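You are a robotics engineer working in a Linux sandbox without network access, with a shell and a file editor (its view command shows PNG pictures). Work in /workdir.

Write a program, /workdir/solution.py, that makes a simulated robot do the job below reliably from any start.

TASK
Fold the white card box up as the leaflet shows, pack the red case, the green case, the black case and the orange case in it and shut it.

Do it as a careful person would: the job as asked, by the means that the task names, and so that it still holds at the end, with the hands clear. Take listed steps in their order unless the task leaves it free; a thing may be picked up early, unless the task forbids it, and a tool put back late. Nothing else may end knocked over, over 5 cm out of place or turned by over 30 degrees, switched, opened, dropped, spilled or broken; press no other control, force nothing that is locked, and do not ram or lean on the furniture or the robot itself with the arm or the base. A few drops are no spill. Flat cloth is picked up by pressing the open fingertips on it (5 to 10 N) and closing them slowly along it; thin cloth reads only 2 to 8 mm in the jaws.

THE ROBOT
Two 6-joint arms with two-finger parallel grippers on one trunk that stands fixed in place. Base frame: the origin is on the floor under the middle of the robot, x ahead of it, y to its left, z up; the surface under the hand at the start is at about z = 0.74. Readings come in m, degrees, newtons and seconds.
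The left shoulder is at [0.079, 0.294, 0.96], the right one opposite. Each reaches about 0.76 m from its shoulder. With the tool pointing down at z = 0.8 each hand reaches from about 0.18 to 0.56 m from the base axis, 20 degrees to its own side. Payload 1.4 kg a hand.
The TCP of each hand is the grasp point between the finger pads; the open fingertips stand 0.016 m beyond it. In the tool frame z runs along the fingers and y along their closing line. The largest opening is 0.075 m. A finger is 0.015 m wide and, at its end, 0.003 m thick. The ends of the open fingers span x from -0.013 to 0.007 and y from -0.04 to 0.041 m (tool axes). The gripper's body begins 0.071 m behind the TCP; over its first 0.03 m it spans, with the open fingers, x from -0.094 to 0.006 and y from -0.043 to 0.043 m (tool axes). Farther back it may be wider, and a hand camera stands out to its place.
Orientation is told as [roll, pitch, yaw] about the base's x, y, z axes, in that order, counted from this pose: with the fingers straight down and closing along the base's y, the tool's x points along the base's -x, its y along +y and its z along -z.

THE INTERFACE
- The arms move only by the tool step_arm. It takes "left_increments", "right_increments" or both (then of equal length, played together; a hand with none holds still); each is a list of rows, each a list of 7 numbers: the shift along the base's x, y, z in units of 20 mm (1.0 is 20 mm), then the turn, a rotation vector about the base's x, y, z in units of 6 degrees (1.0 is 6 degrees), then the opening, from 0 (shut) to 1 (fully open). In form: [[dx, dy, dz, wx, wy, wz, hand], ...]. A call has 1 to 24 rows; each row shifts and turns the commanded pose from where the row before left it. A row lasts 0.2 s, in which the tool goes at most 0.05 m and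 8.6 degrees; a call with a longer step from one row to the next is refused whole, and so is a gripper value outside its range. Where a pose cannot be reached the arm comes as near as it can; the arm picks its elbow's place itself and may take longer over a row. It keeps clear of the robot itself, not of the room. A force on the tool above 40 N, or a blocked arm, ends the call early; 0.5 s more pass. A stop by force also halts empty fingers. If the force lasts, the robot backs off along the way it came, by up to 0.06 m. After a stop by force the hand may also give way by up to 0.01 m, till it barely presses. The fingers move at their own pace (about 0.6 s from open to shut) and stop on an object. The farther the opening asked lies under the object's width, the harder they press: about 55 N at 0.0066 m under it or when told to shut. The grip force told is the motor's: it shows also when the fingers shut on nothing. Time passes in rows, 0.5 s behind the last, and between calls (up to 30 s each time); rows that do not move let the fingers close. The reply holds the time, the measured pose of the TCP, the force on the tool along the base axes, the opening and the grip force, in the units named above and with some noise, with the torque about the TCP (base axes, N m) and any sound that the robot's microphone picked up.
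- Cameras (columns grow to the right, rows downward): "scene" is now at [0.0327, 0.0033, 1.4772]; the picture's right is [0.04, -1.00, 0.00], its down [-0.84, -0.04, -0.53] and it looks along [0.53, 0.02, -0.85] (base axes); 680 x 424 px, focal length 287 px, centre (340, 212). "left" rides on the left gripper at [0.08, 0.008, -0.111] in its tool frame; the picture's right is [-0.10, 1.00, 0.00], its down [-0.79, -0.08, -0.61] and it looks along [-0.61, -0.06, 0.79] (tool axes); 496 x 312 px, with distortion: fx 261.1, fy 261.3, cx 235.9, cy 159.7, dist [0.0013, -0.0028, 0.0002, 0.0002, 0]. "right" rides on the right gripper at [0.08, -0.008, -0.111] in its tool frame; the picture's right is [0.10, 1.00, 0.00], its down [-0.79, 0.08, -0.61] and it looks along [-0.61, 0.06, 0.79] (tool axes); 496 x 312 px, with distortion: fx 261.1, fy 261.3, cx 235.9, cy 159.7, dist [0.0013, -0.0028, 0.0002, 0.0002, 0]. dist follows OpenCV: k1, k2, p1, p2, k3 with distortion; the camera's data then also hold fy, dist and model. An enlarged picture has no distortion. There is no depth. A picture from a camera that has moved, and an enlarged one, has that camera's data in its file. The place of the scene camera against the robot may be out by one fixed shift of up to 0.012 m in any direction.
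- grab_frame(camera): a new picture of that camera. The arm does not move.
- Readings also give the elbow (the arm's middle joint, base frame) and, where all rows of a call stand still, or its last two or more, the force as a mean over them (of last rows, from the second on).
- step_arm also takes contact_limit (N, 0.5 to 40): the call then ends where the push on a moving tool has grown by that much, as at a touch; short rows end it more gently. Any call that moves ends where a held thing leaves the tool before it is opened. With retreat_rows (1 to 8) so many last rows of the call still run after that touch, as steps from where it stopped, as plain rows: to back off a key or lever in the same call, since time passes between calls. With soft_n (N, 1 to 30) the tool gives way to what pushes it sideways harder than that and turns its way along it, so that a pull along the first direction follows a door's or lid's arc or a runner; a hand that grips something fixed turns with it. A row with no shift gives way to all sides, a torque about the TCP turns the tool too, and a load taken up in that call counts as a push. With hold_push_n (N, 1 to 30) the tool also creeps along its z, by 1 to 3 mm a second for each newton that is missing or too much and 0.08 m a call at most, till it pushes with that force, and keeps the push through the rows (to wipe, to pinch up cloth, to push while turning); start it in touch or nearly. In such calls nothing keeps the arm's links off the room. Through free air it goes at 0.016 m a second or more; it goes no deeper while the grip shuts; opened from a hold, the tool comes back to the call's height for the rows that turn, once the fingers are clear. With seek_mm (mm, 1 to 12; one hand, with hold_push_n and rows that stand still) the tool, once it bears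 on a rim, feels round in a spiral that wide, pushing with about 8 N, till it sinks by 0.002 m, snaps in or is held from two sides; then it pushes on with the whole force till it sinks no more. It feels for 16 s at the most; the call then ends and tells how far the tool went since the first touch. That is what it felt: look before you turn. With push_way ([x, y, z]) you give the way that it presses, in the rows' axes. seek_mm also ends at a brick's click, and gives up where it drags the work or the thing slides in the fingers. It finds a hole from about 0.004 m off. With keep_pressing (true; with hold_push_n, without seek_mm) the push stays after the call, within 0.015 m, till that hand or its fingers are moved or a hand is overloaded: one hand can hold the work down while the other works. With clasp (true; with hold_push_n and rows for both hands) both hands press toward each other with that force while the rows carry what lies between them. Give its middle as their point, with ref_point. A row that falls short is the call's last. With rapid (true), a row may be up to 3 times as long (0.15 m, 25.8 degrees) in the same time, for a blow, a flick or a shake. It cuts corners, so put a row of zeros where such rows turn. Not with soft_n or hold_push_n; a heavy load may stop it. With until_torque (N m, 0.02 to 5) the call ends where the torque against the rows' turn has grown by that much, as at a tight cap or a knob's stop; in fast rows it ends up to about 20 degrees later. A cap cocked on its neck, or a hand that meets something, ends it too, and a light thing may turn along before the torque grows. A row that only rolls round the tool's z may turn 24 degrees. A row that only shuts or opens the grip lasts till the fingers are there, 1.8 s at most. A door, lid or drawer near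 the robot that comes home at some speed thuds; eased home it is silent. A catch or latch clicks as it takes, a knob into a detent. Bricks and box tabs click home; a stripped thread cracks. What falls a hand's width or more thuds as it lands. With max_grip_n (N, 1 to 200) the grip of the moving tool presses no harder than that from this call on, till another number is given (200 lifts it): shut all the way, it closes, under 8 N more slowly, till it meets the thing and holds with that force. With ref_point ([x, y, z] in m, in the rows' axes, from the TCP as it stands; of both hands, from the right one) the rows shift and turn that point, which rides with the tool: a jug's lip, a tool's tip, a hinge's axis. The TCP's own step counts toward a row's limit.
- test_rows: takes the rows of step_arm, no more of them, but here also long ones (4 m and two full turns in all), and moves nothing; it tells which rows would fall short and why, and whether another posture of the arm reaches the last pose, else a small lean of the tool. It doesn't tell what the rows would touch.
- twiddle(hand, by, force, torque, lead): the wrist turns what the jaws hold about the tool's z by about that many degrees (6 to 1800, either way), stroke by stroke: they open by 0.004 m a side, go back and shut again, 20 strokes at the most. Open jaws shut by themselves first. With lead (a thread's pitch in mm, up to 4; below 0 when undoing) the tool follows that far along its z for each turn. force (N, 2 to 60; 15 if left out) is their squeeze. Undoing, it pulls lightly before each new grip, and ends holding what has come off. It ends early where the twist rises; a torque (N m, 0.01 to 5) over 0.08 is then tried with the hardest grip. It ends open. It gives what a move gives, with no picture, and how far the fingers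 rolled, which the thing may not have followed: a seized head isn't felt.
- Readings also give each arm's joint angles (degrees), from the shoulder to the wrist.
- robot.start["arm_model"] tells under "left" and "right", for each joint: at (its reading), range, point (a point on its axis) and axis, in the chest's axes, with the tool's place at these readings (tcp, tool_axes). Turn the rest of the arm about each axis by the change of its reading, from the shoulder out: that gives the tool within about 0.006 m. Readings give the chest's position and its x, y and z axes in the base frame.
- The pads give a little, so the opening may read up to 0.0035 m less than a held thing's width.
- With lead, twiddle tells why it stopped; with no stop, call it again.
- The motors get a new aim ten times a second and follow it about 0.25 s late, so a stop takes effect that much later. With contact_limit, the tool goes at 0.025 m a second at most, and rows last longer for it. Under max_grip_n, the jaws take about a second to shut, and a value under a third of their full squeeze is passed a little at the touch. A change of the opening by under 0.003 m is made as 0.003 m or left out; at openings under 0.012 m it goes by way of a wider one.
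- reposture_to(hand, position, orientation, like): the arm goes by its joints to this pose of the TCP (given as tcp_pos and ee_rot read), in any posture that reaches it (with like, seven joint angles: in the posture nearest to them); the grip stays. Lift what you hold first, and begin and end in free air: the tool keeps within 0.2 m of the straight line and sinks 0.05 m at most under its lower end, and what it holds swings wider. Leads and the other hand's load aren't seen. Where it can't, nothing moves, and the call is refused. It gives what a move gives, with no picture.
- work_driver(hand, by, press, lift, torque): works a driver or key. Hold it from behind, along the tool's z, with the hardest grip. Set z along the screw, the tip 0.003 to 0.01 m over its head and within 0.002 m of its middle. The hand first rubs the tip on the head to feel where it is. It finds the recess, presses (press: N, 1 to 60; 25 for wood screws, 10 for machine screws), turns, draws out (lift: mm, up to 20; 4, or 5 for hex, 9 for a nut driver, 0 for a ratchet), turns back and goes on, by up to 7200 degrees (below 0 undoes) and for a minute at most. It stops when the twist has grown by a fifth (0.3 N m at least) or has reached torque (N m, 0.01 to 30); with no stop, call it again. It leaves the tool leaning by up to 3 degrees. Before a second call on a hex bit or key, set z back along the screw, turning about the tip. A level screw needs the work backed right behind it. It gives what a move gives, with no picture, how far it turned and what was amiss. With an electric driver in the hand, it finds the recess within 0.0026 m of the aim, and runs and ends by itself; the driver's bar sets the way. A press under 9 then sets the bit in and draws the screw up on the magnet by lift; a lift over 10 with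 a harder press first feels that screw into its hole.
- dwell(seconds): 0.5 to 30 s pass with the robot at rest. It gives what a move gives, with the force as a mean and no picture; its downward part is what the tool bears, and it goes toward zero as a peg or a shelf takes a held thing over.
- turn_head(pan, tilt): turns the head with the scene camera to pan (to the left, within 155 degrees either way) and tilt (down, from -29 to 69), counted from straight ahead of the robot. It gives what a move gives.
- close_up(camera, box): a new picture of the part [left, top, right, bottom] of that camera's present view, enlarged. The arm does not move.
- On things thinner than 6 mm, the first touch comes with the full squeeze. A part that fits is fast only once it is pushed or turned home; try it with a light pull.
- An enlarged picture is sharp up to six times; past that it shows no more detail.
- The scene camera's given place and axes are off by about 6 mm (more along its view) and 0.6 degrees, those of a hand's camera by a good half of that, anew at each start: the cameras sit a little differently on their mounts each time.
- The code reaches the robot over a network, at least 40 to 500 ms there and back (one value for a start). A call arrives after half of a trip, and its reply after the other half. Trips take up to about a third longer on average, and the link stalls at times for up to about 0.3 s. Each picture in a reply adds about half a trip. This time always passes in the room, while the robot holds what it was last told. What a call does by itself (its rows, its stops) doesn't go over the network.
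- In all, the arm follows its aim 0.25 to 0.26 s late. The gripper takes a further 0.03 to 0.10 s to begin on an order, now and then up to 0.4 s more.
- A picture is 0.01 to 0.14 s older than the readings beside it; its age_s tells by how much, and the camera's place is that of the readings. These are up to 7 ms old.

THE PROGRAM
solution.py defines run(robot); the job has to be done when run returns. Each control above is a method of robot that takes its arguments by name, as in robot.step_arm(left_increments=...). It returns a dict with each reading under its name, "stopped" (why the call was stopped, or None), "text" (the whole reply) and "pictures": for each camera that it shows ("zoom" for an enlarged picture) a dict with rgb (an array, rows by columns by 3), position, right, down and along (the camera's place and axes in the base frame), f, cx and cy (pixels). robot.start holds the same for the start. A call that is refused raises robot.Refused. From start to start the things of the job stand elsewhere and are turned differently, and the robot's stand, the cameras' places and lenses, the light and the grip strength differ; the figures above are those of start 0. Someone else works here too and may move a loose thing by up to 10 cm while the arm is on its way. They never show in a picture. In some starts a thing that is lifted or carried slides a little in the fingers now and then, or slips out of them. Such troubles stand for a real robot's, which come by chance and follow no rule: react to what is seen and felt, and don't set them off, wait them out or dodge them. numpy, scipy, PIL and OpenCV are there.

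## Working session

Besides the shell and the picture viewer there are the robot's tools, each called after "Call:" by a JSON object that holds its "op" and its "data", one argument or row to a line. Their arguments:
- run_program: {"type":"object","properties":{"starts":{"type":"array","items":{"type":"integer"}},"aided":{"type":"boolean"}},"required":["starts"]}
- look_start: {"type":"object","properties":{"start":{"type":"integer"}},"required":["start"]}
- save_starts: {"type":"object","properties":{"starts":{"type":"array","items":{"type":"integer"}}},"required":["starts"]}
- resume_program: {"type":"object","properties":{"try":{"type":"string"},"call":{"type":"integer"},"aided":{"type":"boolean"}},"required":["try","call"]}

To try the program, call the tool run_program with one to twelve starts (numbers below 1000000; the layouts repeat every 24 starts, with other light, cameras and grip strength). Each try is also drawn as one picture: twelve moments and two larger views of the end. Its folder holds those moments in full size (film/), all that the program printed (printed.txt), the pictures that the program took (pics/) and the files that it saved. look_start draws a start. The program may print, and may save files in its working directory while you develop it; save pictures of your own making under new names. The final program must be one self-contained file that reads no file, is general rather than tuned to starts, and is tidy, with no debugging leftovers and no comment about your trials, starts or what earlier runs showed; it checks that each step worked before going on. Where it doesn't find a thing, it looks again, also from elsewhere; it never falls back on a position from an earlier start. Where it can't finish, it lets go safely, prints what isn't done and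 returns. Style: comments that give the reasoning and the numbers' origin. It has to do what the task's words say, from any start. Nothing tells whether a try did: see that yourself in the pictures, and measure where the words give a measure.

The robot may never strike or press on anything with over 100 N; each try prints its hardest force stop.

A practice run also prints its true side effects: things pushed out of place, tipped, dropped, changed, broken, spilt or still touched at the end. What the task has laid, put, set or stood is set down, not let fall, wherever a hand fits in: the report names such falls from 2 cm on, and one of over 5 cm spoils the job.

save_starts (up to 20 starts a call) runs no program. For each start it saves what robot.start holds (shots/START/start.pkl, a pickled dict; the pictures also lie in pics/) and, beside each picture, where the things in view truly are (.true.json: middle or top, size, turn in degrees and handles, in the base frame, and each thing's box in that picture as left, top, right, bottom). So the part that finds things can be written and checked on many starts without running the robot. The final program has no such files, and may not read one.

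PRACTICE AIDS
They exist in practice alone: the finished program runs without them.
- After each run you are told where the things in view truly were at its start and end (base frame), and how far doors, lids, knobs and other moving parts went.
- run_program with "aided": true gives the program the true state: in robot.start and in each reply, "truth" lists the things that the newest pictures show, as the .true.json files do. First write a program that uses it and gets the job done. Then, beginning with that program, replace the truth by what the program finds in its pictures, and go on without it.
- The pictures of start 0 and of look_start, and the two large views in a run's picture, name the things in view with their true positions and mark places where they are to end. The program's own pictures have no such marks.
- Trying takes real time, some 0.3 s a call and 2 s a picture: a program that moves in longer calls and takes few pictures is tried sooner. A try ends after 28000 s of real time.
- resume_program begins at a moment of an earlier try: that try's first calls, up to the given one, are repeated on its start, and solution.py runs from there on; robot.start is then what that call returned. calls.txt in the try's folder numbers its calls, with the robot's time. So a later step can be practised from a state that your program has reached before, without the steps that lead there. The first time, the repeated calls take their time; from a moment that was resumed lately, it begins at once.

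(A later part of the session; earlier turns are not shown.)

View /workdir/pics/m.png

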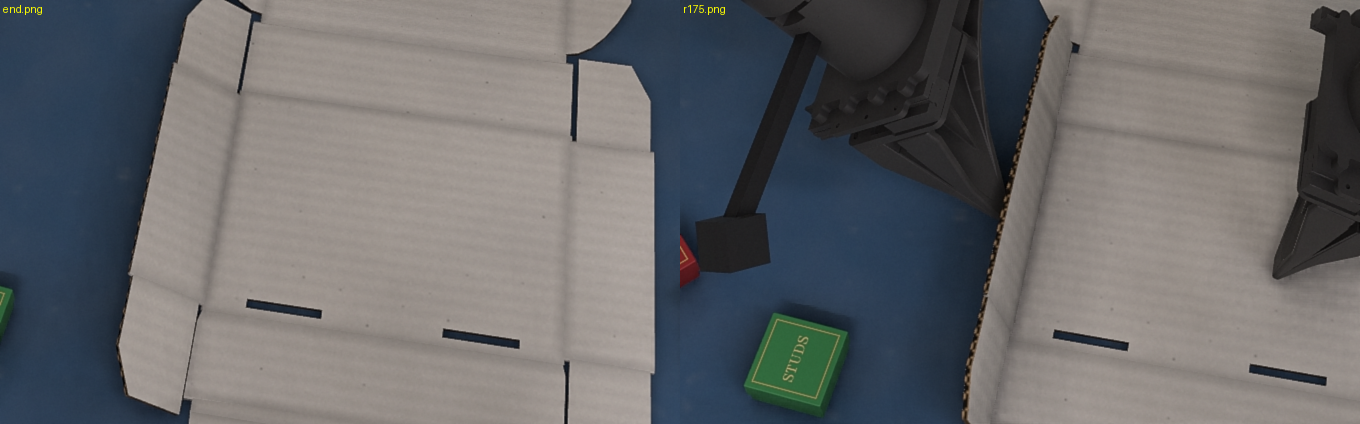

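```bash
cd /workdir; ls; ls src dev; wc -l src/*; cat mk.sh
```

```text
__pycache__
dev
mk.sh
mont.py
pics
runs
shots
solution.py
src
start0
dev:
cal10.pkl
e1.py
e2.py
e3.py
fake.py
kin.py
lib.py
rect.npy
rob.py
t1.py
t2.py
t_cal.py
t_cal2.py
t_kp.py
t_rect.py
t_tip.py
vis.py

src:
a_kin.py
b_move.py
c_see.py
d_cal.py
e_model.py
f_plan.py
g_fold.py
x0.py
x1.py
z_dev.py
  129 src/a_kin.py
  149 src/b_move.py
  171 src/c_see.py
  126 src/d_cal.py
   57 src/e_model.py
  131 src/f_plan.py
   99 src/g_fold.py
    0 src/x0.py
   14 src/x1.py
   54 src/z_dev.py
  930 total
#!/bin/bash
cd /workdir/src; cat [a-w]_*.py z_dev.py $1.py > ../solution.py; python3 -m py_compile ../solution.py
```

```bash
cd /workdir; cat src/a_kin.py src/b_move.py
```

```text
import cv2
import numpy as np
from scipy import ndimage as ndi
from scipy.optimize import least_squares
from scipy.spatial.transform import Rotation

rad, deg = np.radians, np.degrees
HANDS = ("left", "right")
SIDE = {"left": 1, "right": -1}
TABLE = 0.74


class Trouble(Exception):
    """A step that could not be done."""


# ---------------------------------------------------------------- geometry

def rot_x(a):
    c, s = np.cos(a), np.sin(a)
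    return np.array([[1, 0, 0], [0, c, -s], [0, s, c]])


def rot_y(a):
    c, s = np.cos(a), np.sin(a)
    return np.array([[c, 0, s], [0, 1, 0], [-s, 0, c]])


def rot_z(a):
    c, s = np.cos(a), np.sin(a)
    return np.array([[c, -s, 0], [s, c, 0], [0, 0, 1]])


def turn(vector):
    return cv2.Rodrigues(np.asarray(vector, float))[0]


def turn_vector(R):
    return Rotation.from_matrix(R).as_rotvec()


def unit(v):
    return np.asarray(v, float) / np.linalg.norm(v)


def wrap(a, period=2 * np.pi):
    return (a + period / 2) % period - period / 2


DOWN = np.diag([-1.0, 1.0, -1.0])


def from_angles(roll, pitch, yaw):
    """Tool axes for an orientation as the readings give it."""
    return rot_z(rad(yaw)) @ rot_y(rad(pitch)) @ rot_x(rad(roll)) @ DOWN


# ---------------------------------------------------------------- the arms
# Link lengths and joint ranges are those of robot.start["arm_model"], without its idle third
# joint. Poses in this program are those of the middle of the fingers' end, not of the TCP.

LOW = rad([-148, -88, 2, -88, 2, -118])
HIGH = rad([173, 118, 175, 88, 178, 118])
LEVEL = np.array([[0.0, 0, 1], [0, 1, 0], [-1, 0, 0]])   # tool axes of the straight wrist
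TIP = np.array([0.001, 0, 0.016])                        # the fingers' end, from the TCP
WRIST = np.array([0.045, 0, 0.1823])                     # the fingers' end, from the wrist
GAP = 0.075


def chain(hand, q):
    """Points and axes of the six joints, then place and axes of the fingers' end."""
    s = SIDE[hand]
    R1 = rot_z(-s * q[0])
    R2 = R1 @ rot_y(q[1])
    R3 = R2 @ rot_y(q[2] - np.pi / 2)
    R4 = R3 @ rot_y(q[3])
    R5 = R4 @ rot_z(s * (q[4] - np.pi / 2))
    R = R5 @ rot_x(-s * q[5]) @ LEVEL
    points = np.cumsum([[0.06, 0.3 * s, 0.96], R1 @ [0.02, 0, 0], R2 @ [0, 0, 0.264],
                        R3 @ [0.245, 0, 0.06], R4 @ [0.074, 0, 0], [0, 0, 0]], axis=0)
    axes = np.array([[0, 0, -s], R1[:, 1], R1[:, 1], R1[:, 1], s * R4[:, 2], -s * R5[:, 0]])
    return points, axes, points[5] + R @ WRIST, R


def forward(hand, q):
    return chain(hand, q)[2:]


def inverse(hand, p, R):
    """Joint angles with the elbow up, or None where the arm is too short."""
    s = SIDE[hand]
    w = p - R @ WRIST - [0.06, 0.3 * s, 0.96]
    swing = np.arctan2(w[1], w[0])
    M = rot_z(-swing) @ R @ LEVEL.T
    pitch = np.arctan2(-M[2, 0], M[0, 0])
    out, up = np.hypot(w[0], w[1]) - 0.02 - 0.074 * np.cos(pitch), w[2] + 0.074 * np.sin(pitch)
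    upper, fore = 0.264, np.hypot(0.245, 0.06)
    c = (out ** 2 + up ** 2 - upper ** 2 - fore ** 2) / (2 * upper * fore)
    if abs(c) > 1:
        return None
    bend = np.arccos(c)
    shoulder = np.arctan2(out, up) - np.arctan2(fore * np.sin(bend), upper + fore * c)
    elbow = bend + np.arctan2(0.06, 0.245)
    return np.array([-s * swing, shoulder, elbow, pitch - shoulder - elbow + np.pi / 2,
                     np.pi / 2 + s * np.arcsin(np.clip(M[1, 0], -1, 1)),
                     -s * np.arctan2(-M[1, 2], M[1, 1])])


def spare(hand, p, R):
    """Degrees left to the nearest joint limit; a nearly straight elbow counts as one."""
    q = inverse(hand, p, R)
    if q is None:
        return -90.0
    return deg(min((q - LOW).min(), (HIGH - q).min(), q[2] - rad(22)))


def jacobian(hand, q):
    points, axes, p, _ = chain(hand, q)
    return np.cross(axes, p - points).T


def sag(hand, q):
    """The two wrist hinges give 0.8 degrees per N m under the gripper's weight."""
    points, axes, _, R = chain(hand, q)
    out = np.zeros(6)
    for j in (3, 4):
        lever = 1.05 * (points[5] - points[j]) + 0.7 * 0.07 * R[:, 2]
        out[j] = rad(0.8) * axes[j] @ np.cross(lever, [0, 0, -9.81])
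    return out


# ---------------------------------------------------------------- motion

STIFFNESS = np.array([80.0, 80, 80, 10, 10, 10])        # N m per radian, from pressing on a table
GIVE = rad([0, 0, 0, 0.8, 0.8, 0.8])                    # per N m: what the wrist gives unread
FRICTION = rad([0.25, 0.62, 0.40, 0.25, 0.35, 0.35])    # how far a moving joint trails its command


class Way:
    """A waypoint: place and axes of the fingers' end, opening (m), push on the work (N)."""

    def __init__(self, p=None, R=None, gap=None, push=(0, 0, 0)):
        self.p = None if p is None else np.array(p, float)
        self.R, self.gap, self.push = R, gap, np.array(push, float)

    def after(self, last):
        return Way(last.p if self.p is None else self.p, last.R if self.R is None else self.R,
                   last.gap if self.gap is None else self.gap, self.push)

    def toward(self, other, t):
        return Way(self.p + t * (other.p - self.p), turn(t * turn_vector(other.R @ self.R.T)) @ self.R,
                   self.gap + t * (other.gap - self.gap), self.push + t * (other.push - self.push))


class Arm:
    """One arm: where it truly is, and the commands that bring it to a true pose."""

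    def __init__(self, hand, reply):
        self.hand = hand
        self.offset = np.zeros(6)      # true joint angles less their readings
        self.droop = np.zeros(6)       # readings less commands, apart from friction
        self.read(reply)
        self.restart()

    def read(self, reply):
        R = from_angles(*reply[self.hand + "_ee_rot"])
        self.told = (np.array(reply[self.hand + "_tcp_pos"]) + R @ TIP, R)
        self.q = inverse(self.hand, *self.told)
        if self.q is None:
            self.q = rad(np.delete(reply[self.hand + "_joint angles"], 2))
        self.gap = reply[self.hand + "_opening"]
        self.force = np.array(reply[self.hand + "_wrist_force"])

    def restart(self):
        """At the start and after a stop the robot's command is the pose that it reads."""
        self.command, self.q_command = self.told, self.q.copy()
        self.q_aim, self.way = self.q.copy(), np.zeros(6)
        self.goal = Way(*self.pose(), min(self.gap, GAP))

    def pose(self):
        return forward(self.hand, self.q + self.offset + sag(self.hand, self.q) + GIVE * self.torque())

    def torque(self):
        return STIFFNESS * (self.q - self.q_command - self.droop + self.way * FRICTION)

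    def reading_for(self, p, R):
        q = inverse(self.hand, p, R)
        if q is None or (q < LOW).any() or (q > HIGH).any():
            raise Trouble(f"the {self.hand} hand can't reach {np.round(p, 3)}")
        return q - self.offset - sag(self.hand, q)

    def row(self, goal):
        """The row that leads on to goal, with friction and the wanted push allowed for."""
        q = self.reading_for(goal.p, goal.R)
        self.way = np.clip(self.way + (q - self.q_aim) / rad(0.15), -1, 1)
        self.q_aim, self.goal = q, goal
        load = jacobian(self.hand, q).T @ goal.push * (1 / STIFFNESS + GIVE)
        return self.row_to(q + self.way * FRICTION - self.droop + load)

    def row_to(self, q):
        self.q_command = np.clip(q, LOW + 0.005, HIGH - 0.005)
        (p0, R0), (p, R) = self.command, forward(self.hand, self.q_command)
        self.command = (p, R)
        shift, spin = (p - R @ TIP) - (p0 - R0 @ TIP), turn_vector(R @ R0.T)
        return [*(shift / 0.02).tolist(), *(deg(spin) / 6).tolist(), float(np.clip(self.goal.gap / GAP, 0, 1))]

    def miss(self):
        return self.pose()[0] - self.goal.p

    def load(self):
        """The force on the fingers' end, from how far the joints are bent off their command."""
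        weight = 1 / (STIFFNESS * FRICTION)
        return np.linalg.lstsq(jacobian(self.hand, self.q).T * weight[:, None], self.torque() * weight, rcond=None)[0]


class Body:
    """Both arms, moved together along waypoints."""

    def __init__(self, robot):
        self.robot = robot
        self.arm = {h: Arm(h, robot.start) for h in HANDS}

    def send(self, rows, **options):
        count = len(next(iter(rows.values())))
        size = int(np.ceil(count / np.ceil(count / 24)))
        for i in range(0, count, size):
            reply = self.robot.step_arm(**{h + "_increments": r[i:i + size] for h, r in rows.items()}, **options)
            self.reply = reply
            for arm in self.arm.values():
                arm.read(reply)
            short = [line for line in reply["text"].split("\n") if "out of reach" in line]
            if reply["stopped"] or short:
                for h in rows:
                    self.arm[h].restart()
                raise Trouble(f"a move was cut short: {reply['stopped'] or short[0]}")

    def move(self, paths, step=0.015, spin=5.0, rest=0, **options):
        """Straight lines through each hand's waypoints, step (m) and spin (degrees) a row at most."""
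        paths = {h: [p] if isinstance(p, Way) else p for h, p in paths.items()}
        last = {h: self.arm[h].goal for h in paths}
        goals = {h: [] for h in paths}
        for i in range(max(map(len, paths.values()))):
            ends = {h: p[i].after(last[h]) if i < len(p) else last[h] for h, p in paths.items()}
            count = max(max(np.linalg.norm(e.p - last[h].p) / step,
                            deg(np.linalg.norm(turn_vector(e.R @ last[h].R.T))) / spin,
                            np.linalg.norm(e.push - last[h].push) / 3,
                            abs(e.gap - last[h].gap) / 0.025, 1) for h, e in ends.items())
            count = int(np.ceil(count - 1e-6))
            for h, e in ends.items():
                goals[h] += [last[h].toward(e, (k + 1) / count) for k in range(count)]
            last = ends
        for h in paths:
            for g in goals[h]:
                self.arm[h].reading_for(g.p, g.R)
        self.send({h: [self.arm[h].row(g) for g in goals[h] + goals[h][-1:] * rest] for h in paths}, **options)

    def travel(self, paths, **options):
        """A brisk move through free air; the miss at its end tells how the arm droops."""
        self.move(paths, step=0.03, spin=6.0, **options)
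        for h in paths:
            arm = self.arm[h]
            arm.droop += 0.35 * np.clip(arm.q - arm.q_aim, -0.03, 0.03)

    def settle(self, hands, within=0.0015, tries=3):
        """Take up what is left of the miss, in free air."""
        for _ in range(tries):
            rows = {}
            for h in hands:
                arm = self.arm[h]
                if np.linalg.norm(arm.miss()) > within:
                    error = arm.q_aim - arm.q
                    way = np.where(abs(error) > rad(0.2), np.sign(error), arm.way)
                    q = arm.q_command + np.where(way * arm.way < 0, (way - arm.way) * FRICTION * 0.8, 0)
                    arm.way = way
                    rows[h] = [arm.row_to(q + np.where(abs(error) > rad(0.12), 0.8 * error, 0))]
            if not rows:
                return
            self.send(rows)
```

```bash
cd /workdir; cat src/c_see.py src/d_cal.py
```

```text
# ---------------------------------------------------------------- the box
# Box frame: origin on the table under the middle of the floor, x toward the lid, y to the left,
# z up. The outline is the left half of the flat blank in mm, measured on an enlarged picture.

HALF = np.array([
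    (-151.5, 0), (-151.5, 30.2), (-154.6, 32), (-154.6, 63), (-151.5, 65.5), (-151.5, 80.8), (-111.5, 84),
    (-104.7, 84), (-104.7, 87), (-58.5, 87), (-58.5, 90), (-113, 90), (-113, 117.8), (-93.3, 127.5),
    (-58.5, 127.5), (-58.5, 129.5), (58.5, 129.5), (58.5, 127.5), (89, 127.5), (108.8, 117.6), (108.8, 90),
    (58.5, 90), (58.5, 86.5), (104.7, 86.5), (104.7, 82.5), (111.5, 82.5), (112.3, 88.7), (116.5, 95.2),
    (125, 103), (135.5, 109.8), (149, 116.6), (197, 116.6), (210.3, 82.5), (216.5, 82.5), (216.5, 77.3),
    (251.3, 65), (251.3, 0)]) / 1000
OUTLINE = np.vstack([HALF, (HALF * [1, -1])[-2:0:-1]])
CARD = 0.003      # height of the flat card's upper face


def rim_points(polygon, step=0.004, shortest=0.008, trim=0.003):
    """Points along a polygon's sides, and the outward normals there."""
    x, y = polygon.T
    sense = np.sign(np.sum(x * np.roll(y, -1) - y * np.roll(x, -1)))
    points, normals = [], []
    for a, b in zip(polygon, np.roll(polygon, -1, 0)):
        length = np.linalg.norm(b - a)
        if length >= shortest:
            t = (b - a) / length
            for s in np.linspace(trim, length - trim, int((length - 2 * trim) / step) + 1):
                points.append(a + t * s)
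                normals.append(sense * np.array([t[1], -t[0]]))
    return np.array(points), np.array(normals)


def blank_rim():
    """The blank's rim against the table, without the narrow slits beside the ears."""
    p, n = rim_points(OUTLINE)
    keep = ~((abs(abs(p[:, 1]) - 0.088) < 0.004) & (abs(n[:, 1]) > 0.9) & (p[:, 0] < 0.11))
    return np.c_[p, np.full(len(p), CARD)][keep], np.c_[n, np.zeros(len(n))][keep]


class Frame:
    """A place and turn on the table."""

    def __init__(self, x, y, yaw):
        self.x, self.y, self.yaw = x, y, wrap(yaw)
        self.origin, self.R = np.array([x, y, TABLE]), rot_z(yaw)

    def __call__(self, *point):
        return self.origin + np.asarray(point[0] if len(point) == 1 else point, float) @ self.R.T

    def local(self, point):
        return (np.asarray(point) - self.origin) @ self.R

    def __repr__(self):
        return f"({self.x:.4f}, {self.y:.4f}, {deg(self.yaw):.1f} deg)"


# ---------------------------------------------------------------- pictures

class View:
    """A picture and the camera that took it."""

    def __init__(self, picture):
        self.rgb = picture["rgb"]
        self.smooth = cv2.GaussianBlur(self.rgb.astype(np.float32), (0, 0), 0.7)
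        self.place = np.array(picture["position"], float)
        u, _, v = np.linalg.svd(np.array([picture["right"], picture["down"], picture["along"]]).T)
        self.axes = u @ v
        self.f = np.array([picture["f"], picture.get("fy", picture["f"])])
        self.centre = np.array([picture["cx"], picture["cy"]])
        self.dist = picture.get("dist")

    def pixel(self, points, place=None, axes=None):
        d = (np.asarray(points) - (self.place if place is None else place)) @ (self.axes if axes is None else axes)
        depth = np.maximum(d[..., 2], 1e-3)
        x, y = d[..., 0] / depth, d[..., 1] / depth
        if self.dist is not None:
            k1, k2, p1, p2, k3 = self.dist
            r = np.minimum(x * x + y * y, 2.0)
            g = 1 + r * (k1 + r * (k2 + r * k3))
            x, y = x * g + 2 * p1 * x * y + p2 * (r + 2 * x * x), y * g + p1 * (r + 2 * y * y) + 2 * p2 * x * y
        return np.stack([x, y], -1) * self.f + self.centre

    def inside(self, uv, border=4):
        return ((uv > border) & (uv < np.array(self.rgb.shape[1::-1]) - border)).all(-1)

    def colour(self, uv):
        uv = (uv - 0.5).astype(np.float32)
        return cv2.remap(self.smooth, uv[..., 0], uv[..., 1], cv2.INTER_LINEAR)

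    def top_view(self, x, y, z):
        """The picture laid on a level grid; what lies outside it is black."""
        X, Y = np.meshgrid(x, y, indexing="ij")
        return self.colour(self.pixel(np.stack([X, Y, np.full_like(X, z)], -1)))

    def rim(self, points, normals, reach):
        """Seek the step from card to table across each rim point: found?, pixel, pixel normal."""
        uv = self.pixel(points)
        along = self.pixel(points + 0.001 * np.cross(normals, [0, 0, 1.0])) - uv
        n = along[:, ::-1] * [1, -1]
        n /= np.linalg.norm(n, axis=1)[:, None] + 1e-9
        n *= np.sign((n * (self.pixel(points + 0.001 * normals) - uv)).sum(1))[:, None]
        t = np.arange(-reach - 3, reach + 3.01, 0.5)
        profile = self.colour(uv[:, None] + n[:, None] * t[None, :, None])
        drop = np.zeros(profile.shape[:2])
        drop[:, 2:-2] = profile[:, :-4, 0] - profile[:, 4:, 0]
        valid = drop * (blueness(np.roll(profile, -6, 1)) > 0.12)
        valid[:, :6] = valid[:, -6:] = 0
        k, i = np.clip(valid.argmax(1), 1, len(t) - 2), np.arange(len(uv))
        a, b, c = drop[i, k - 1], drop[i, k], drop[i, k + 1]
        peak = t[k] + 0.5 * np.clip(0.5 * (a - c) / np.minimum(a - 2 * b + c, -1e-6), -1, 1)
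        return self.inside(uv) & (valid[i, k] > 12), uv + n * peak[:, None], n


def blueness(rgb):
    """About 0.35 on the blue table and near 0 on card, arms and walls."""
    return (rgb[..., 2] - rgb[..., 0]) / (rgb[..., 2] + rgb[..., 0] + 10)


def find_blank(view):
    """Slide and turn the outline over a top view: card inside it, table around it."""
    cell = 0.004
    x, y = np.arange(-0.05, 1.0, cell), np.arange(-0.65, 0.65, cell)
    top = view.top_view(x, y, TABLE + CARD)
    table = blueness(top) > 0.17
    card = ~table & (top[..., 0] > 2.0 * np.median(top[table][:, 0]))
    seen = card.astype(np.float32) - table
    half, best = 68, (-1, None)
    for yaw in rad(np.arange(0, 360, 3)):
        shape = np.zeros((2 * half + 1,) * 2, np.uint8)
        corners = (OUTLINE - [0.05, 0]) @ rot_z(yaw)[:2, :2].T / cell + half
        cv2.fillPoly(shape, [np.round(corners[:, ::-1] * 16).astype(np.int32)], 1, shift=4)
        ring = cv2.dilate(shape, np.ones((7, 7), np.uint8)) - shape
        band = shape - cv2.erode(shape, np.ones((7, 7), np.uint8))
        pattern = (0.2 * shape / shape.sum() + 0.4 * band / band.sum() - 0.4 * ring / ring.sum()).astype(np.float32)
        _, score, _, (j, i) = cv2.minMaxLoc(cv2.matchTemplate(seen, pattern, cv2.TM_CCORR))
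        if score > best[0]:
            best = (score, Frame(x[i + half] - 0.05 * np.cos(yaw), y[j + half] - 0.05 * np.sin(yaw), yaw))
    return best


def fit_camera(view, frame, reaches):
    """Move the view's camera till the blank's rim fits; gives the number of points that agree."""
    points, normals = blank_rim()
    points, normals = frame(points), normals @ frame.R.T
    for reach in reaches:
        found, uv, n = view.rim(points, normals, reach)
        if found.sum() < 30:
            return 0

        def misses(x):
            seen = view.pixel(points[found], view.place + x[:3], turn(x[3:]) @ view.axes)
            return np.r_[((seen - uv[found]) * n[found]).sum(1), x[:3] / 0.02, x[3:] / 0.1]

        fit = least_squares(misses, np.zeros(6), loss="cauchy", f_scale=max(0.4, reach / 6), x_scale=0.01)
        view.place, view.axes = view.place + fit.x[:3], turn(fit.x[3:]) @ view.axes
    view.spread = np.linalg.inv(fit.jac.T @ fit.jac) * 0.4 ** 2
    return int((abs(fit.fun[:-6]) < 0.7).sum())


def finger_apex(view, guess):
    """The outermost point of a dark fingertip that stands before the white card."""
    scale = view.f[0] / 261
    x0, y0 = np.maximum(guess - 26 * scale, 0).astype(int)
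    x1, y1 = (guess + 26 * scale).astype(int)
    grey = cv2.resize(view.smooth[y0:y1, x0:x1].mean(2), None, fx=4, fy=4, interpolation=cv2.INTER_CUBIC)
    dark, light = np.percentile(grey, [3, 70])
    parts, _ = ndi.label(grey < (dark + light) / 2)
    rows, columns = np.nonzero(parts == np.bincount(parts[-1], minlength=2)[1:].argmax() + 1)
    if len(rows) == 0 or light < 1.6 * dark:
        return None
    return np.array([x0 + (columns[rows < rows.min() + 6 * scale].mean() + 0.5) / 4, y0 + rows.min() / 4])


# ---------------------------------------------------------------- finding one's place

APEX = np.array([[0.006, 0.0385, -0.0005], [0.006, -0.0385, -0.0005]])   # open fingertips in a hand picture
PARK = {h: (np.array([0.27, 0.40 * SIDE[h], 0.93]), DOWN) for h in HANDS}


class Eyes(Body):
    """The body with its cameras, and the calibration of both on the flat blank."""

    def __init__(self, robot):
        super().__init__(robot)
        self.mount = {}
        for h in HANDS:
            view, (p, R) = View(robot.start["pictures"][h]), self.arm[h].told
            self.mount[h] = ((view.place - p) @ R, R.T @ view.axes)
        self.scene_error = np.zeros(6)
        self.overview = self.corrected(View(robot.start["pictures"]["scene"]), "scene")

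    def corrected(self, view, camera):
        if camera == "scene":
            view.place = view.place + self.scene_error[:3]
            view.axes = turn(self.scene_error[3:]) @ view.axes
        else:
            p, R = self.arm[camera].pose()
            view.place, view.axes = p + R @ self.mount[camera][0], R @ self.mount[camera][1]
        return view

    def look(self, camera, box=None):
        if box is None:
            picture = self.robot.grab_frame(camera=camera)["pictures"][camera]
        else:
            picture = self.robot.close_up(camera=camera, box=[int(b) for b in box])["pictures"]["zoom"]
        view = self.corrected(View(picture), camera)
        if camera == "scene" and box is None:
            self.overview = view
        return view

    def look_at(self, points, border=6):
        """An enlarged scene picture that holds these points."""
        uv = self.overview.pixel(np.atleast_2d(points))
        size = np.array(self.overview.rgb.shape[1::-1])
        middle, half = (uv.min(0) + uv.max(0)) / 2, (uv.max(0) - uv.min(0)) / 2 + border
        half = size * min(max((half / size).max(), 1 / 12), 0.5)
        middle = np.clip(middle, half, size - half)
        return self.look("scene", np.r_[middle - half, middle + half])

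    def park(self, hands=HANDS):
        self.travel({h: Way(*PARK[h]) for h in hands})

    def calibrate(self):
        """Joint offsets, camera mounts and the blank's place, from views of the flat blank."""
        score, frame = find_blank(self.look("scene"))
        print('blank', score, frame)
        scene = self.look_at(frame(np.c_[OUTLINE, np.zeros(len(OUTLINE))]), 10)
        told = (scene.place, scene.axes)
        print('scene', fit_camera(scene, frame, (14, 8, 4, 3)))
        shots, tips = [], {}
        for h in HANDS:
            s = SIDE[h]
            middle = frame(0.03, 0, 0)
            for i, (yaw, pitch, roll, height) in enumerate([(-30, -10, 0, .10), (0, -5, 22, .12), (20, -22, -10, .11), (-45, -25, -15, .13), (-85, -10, 0, .11), (-70, -5, 25, .13), (-40, 12, 0, .12)]):
                R = from_angles(s * roll, pitch, s * yaw)
                sight = R @ self.mount[h][1] @ unit([0, -0.2, 1])
                eye = middle + sight * (height + 0.12) / sight[2]
                p = eye - R @ self.mount[h][0]
                toward = unit([0.06 - p[0], 0.3 * s - p[1], 0])
                while spare(h, p, R) < 8 and np.linalg.norm(p[:2] - middle[:2]) < 0.2:
                    p = p + 0.01 * toward
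                if spare(h, p, R) < 8:
                    continue
                self.travel({h: Way(p, R, GAP)})
                view = self.look(h)
                count = fit_camera(view, frame, (30, 15, 8, 4, 3))
                print(h, i, count, p, self.arm[h].miss() * 1000)
                if count > 60:
                    shots.append((h, self.arm[h].q, self.arm[h].way.copy(), frame.local(view.place), frame.R.T @ view.axes, view.spread))
                if h not in tips:
                    view = self.look(h, (140, 100, 340, 225))
                    p, R = self.arm[h].pose()
                    found = [finger_apex(view, uv) for uv in view.pixel(p + APEX @ R.T)]
                    if all(uv is not None for uv in found):
                        tips[h] = (np.array(found) - view.centre) / view.f
            self.park([h])
        self.raw = (shots, tips, dict(self.mount), frame)
        x = solve_calibration(shots, tips, self.mount, frame)
        for h, part in zip(HANDS, x[:24].reshape(2, 12)):
            self.arm[h].offset = part[:6]
            self.mount[h] = (self.mount[h][0] + part[6:9], turn(part[9:]) @ self.mount[h][1])
            self.arm[h].goal = Way(*self.arm[h].pose(), self.arm[h].goal.gap)
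        self.box = Frame(*x[24:27])
        place, axes = self.box(frame.local(scene.place)), self.box.R @ frame.R.T @ scene.axes
        self.scene_error = np.r_[place - told[0], turn_vector(axes @ told[1].T)]
        print('box', self.box, 'scene', self.scene_error[:3] * 1000, deg(self.scene_error[3:]))


def solve_calibration(shots, tips, mounts, frame):
    def misses(x, raw=False):
        box, out, plain = Frame(*x[24:27]), [], []
        parts = dict(zip(HANDS, x[:24].reshape(2, 12)))
        eye = {h: (mounts[h][0] + parts[h][6:9], turn(parts[h][9:]) @ mounts[h][1]) for h in HANDS}
        for (h, q, way, place, axes, _), weight in zip(shots, weights):
            p, R = forward(h, q + parts[h][:6] + sag(h, q))
            miss = np.r_[p + R @ eye[h][0] - box(place), turn_vector(R @ eye[h][1] @ (box.R @ axes).T)]
            out.append(weight @ miss)
            plain.append(np.r_[miss[:3] * 1000, deg(miss[3:])])
        for h, seen in tips.items():
            d = (APEX - eye[h][0]) @ eye[h][1]
            out.append((d[:, :2] / d[:, 2:] - seen).ravel() / 0.002)
        if raw:
            return np.array(plain), out[len(shots):]
        prior = np.r_[np.full(6, 0.03), np.full(3, 0.004), np.full(3, 0.007)]
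        return np.r_[np.concatenate(out), x[:24] / np.r_[prior, prior]]

    weights = []
    for h, q, _, place, _, spread in shots:
        points, axes, _, _ = chain(h, q)
        play = np.c_[np.cross(axes, frame(place) - points), axes].T * rad([0.15, 0.08, 0.08, 0.1, 0.1, 0.1])
        weights.append(np.linalg.cholesky(np.linalg.inv(spread + play @ play.T + np.diag([3e-4] * 3 + [1e-3] * 3) ** 2)).T)
    fit = least_squares(misses, np.r_[np.zeros(24), frame.x, frame.y, frame.yaw], loss="soft_l1", f_scale=2, x_scale=0.01)
    plain, tip = misses(fit.x, True)
    print('cal rms', plain.std(0), tip)
    for part in fit.x[:24].reshape(2, 12):
        print('  ', deg(part[:6]), part[6:9] * 1000, deg(part[9:]))
    return fit.x
```

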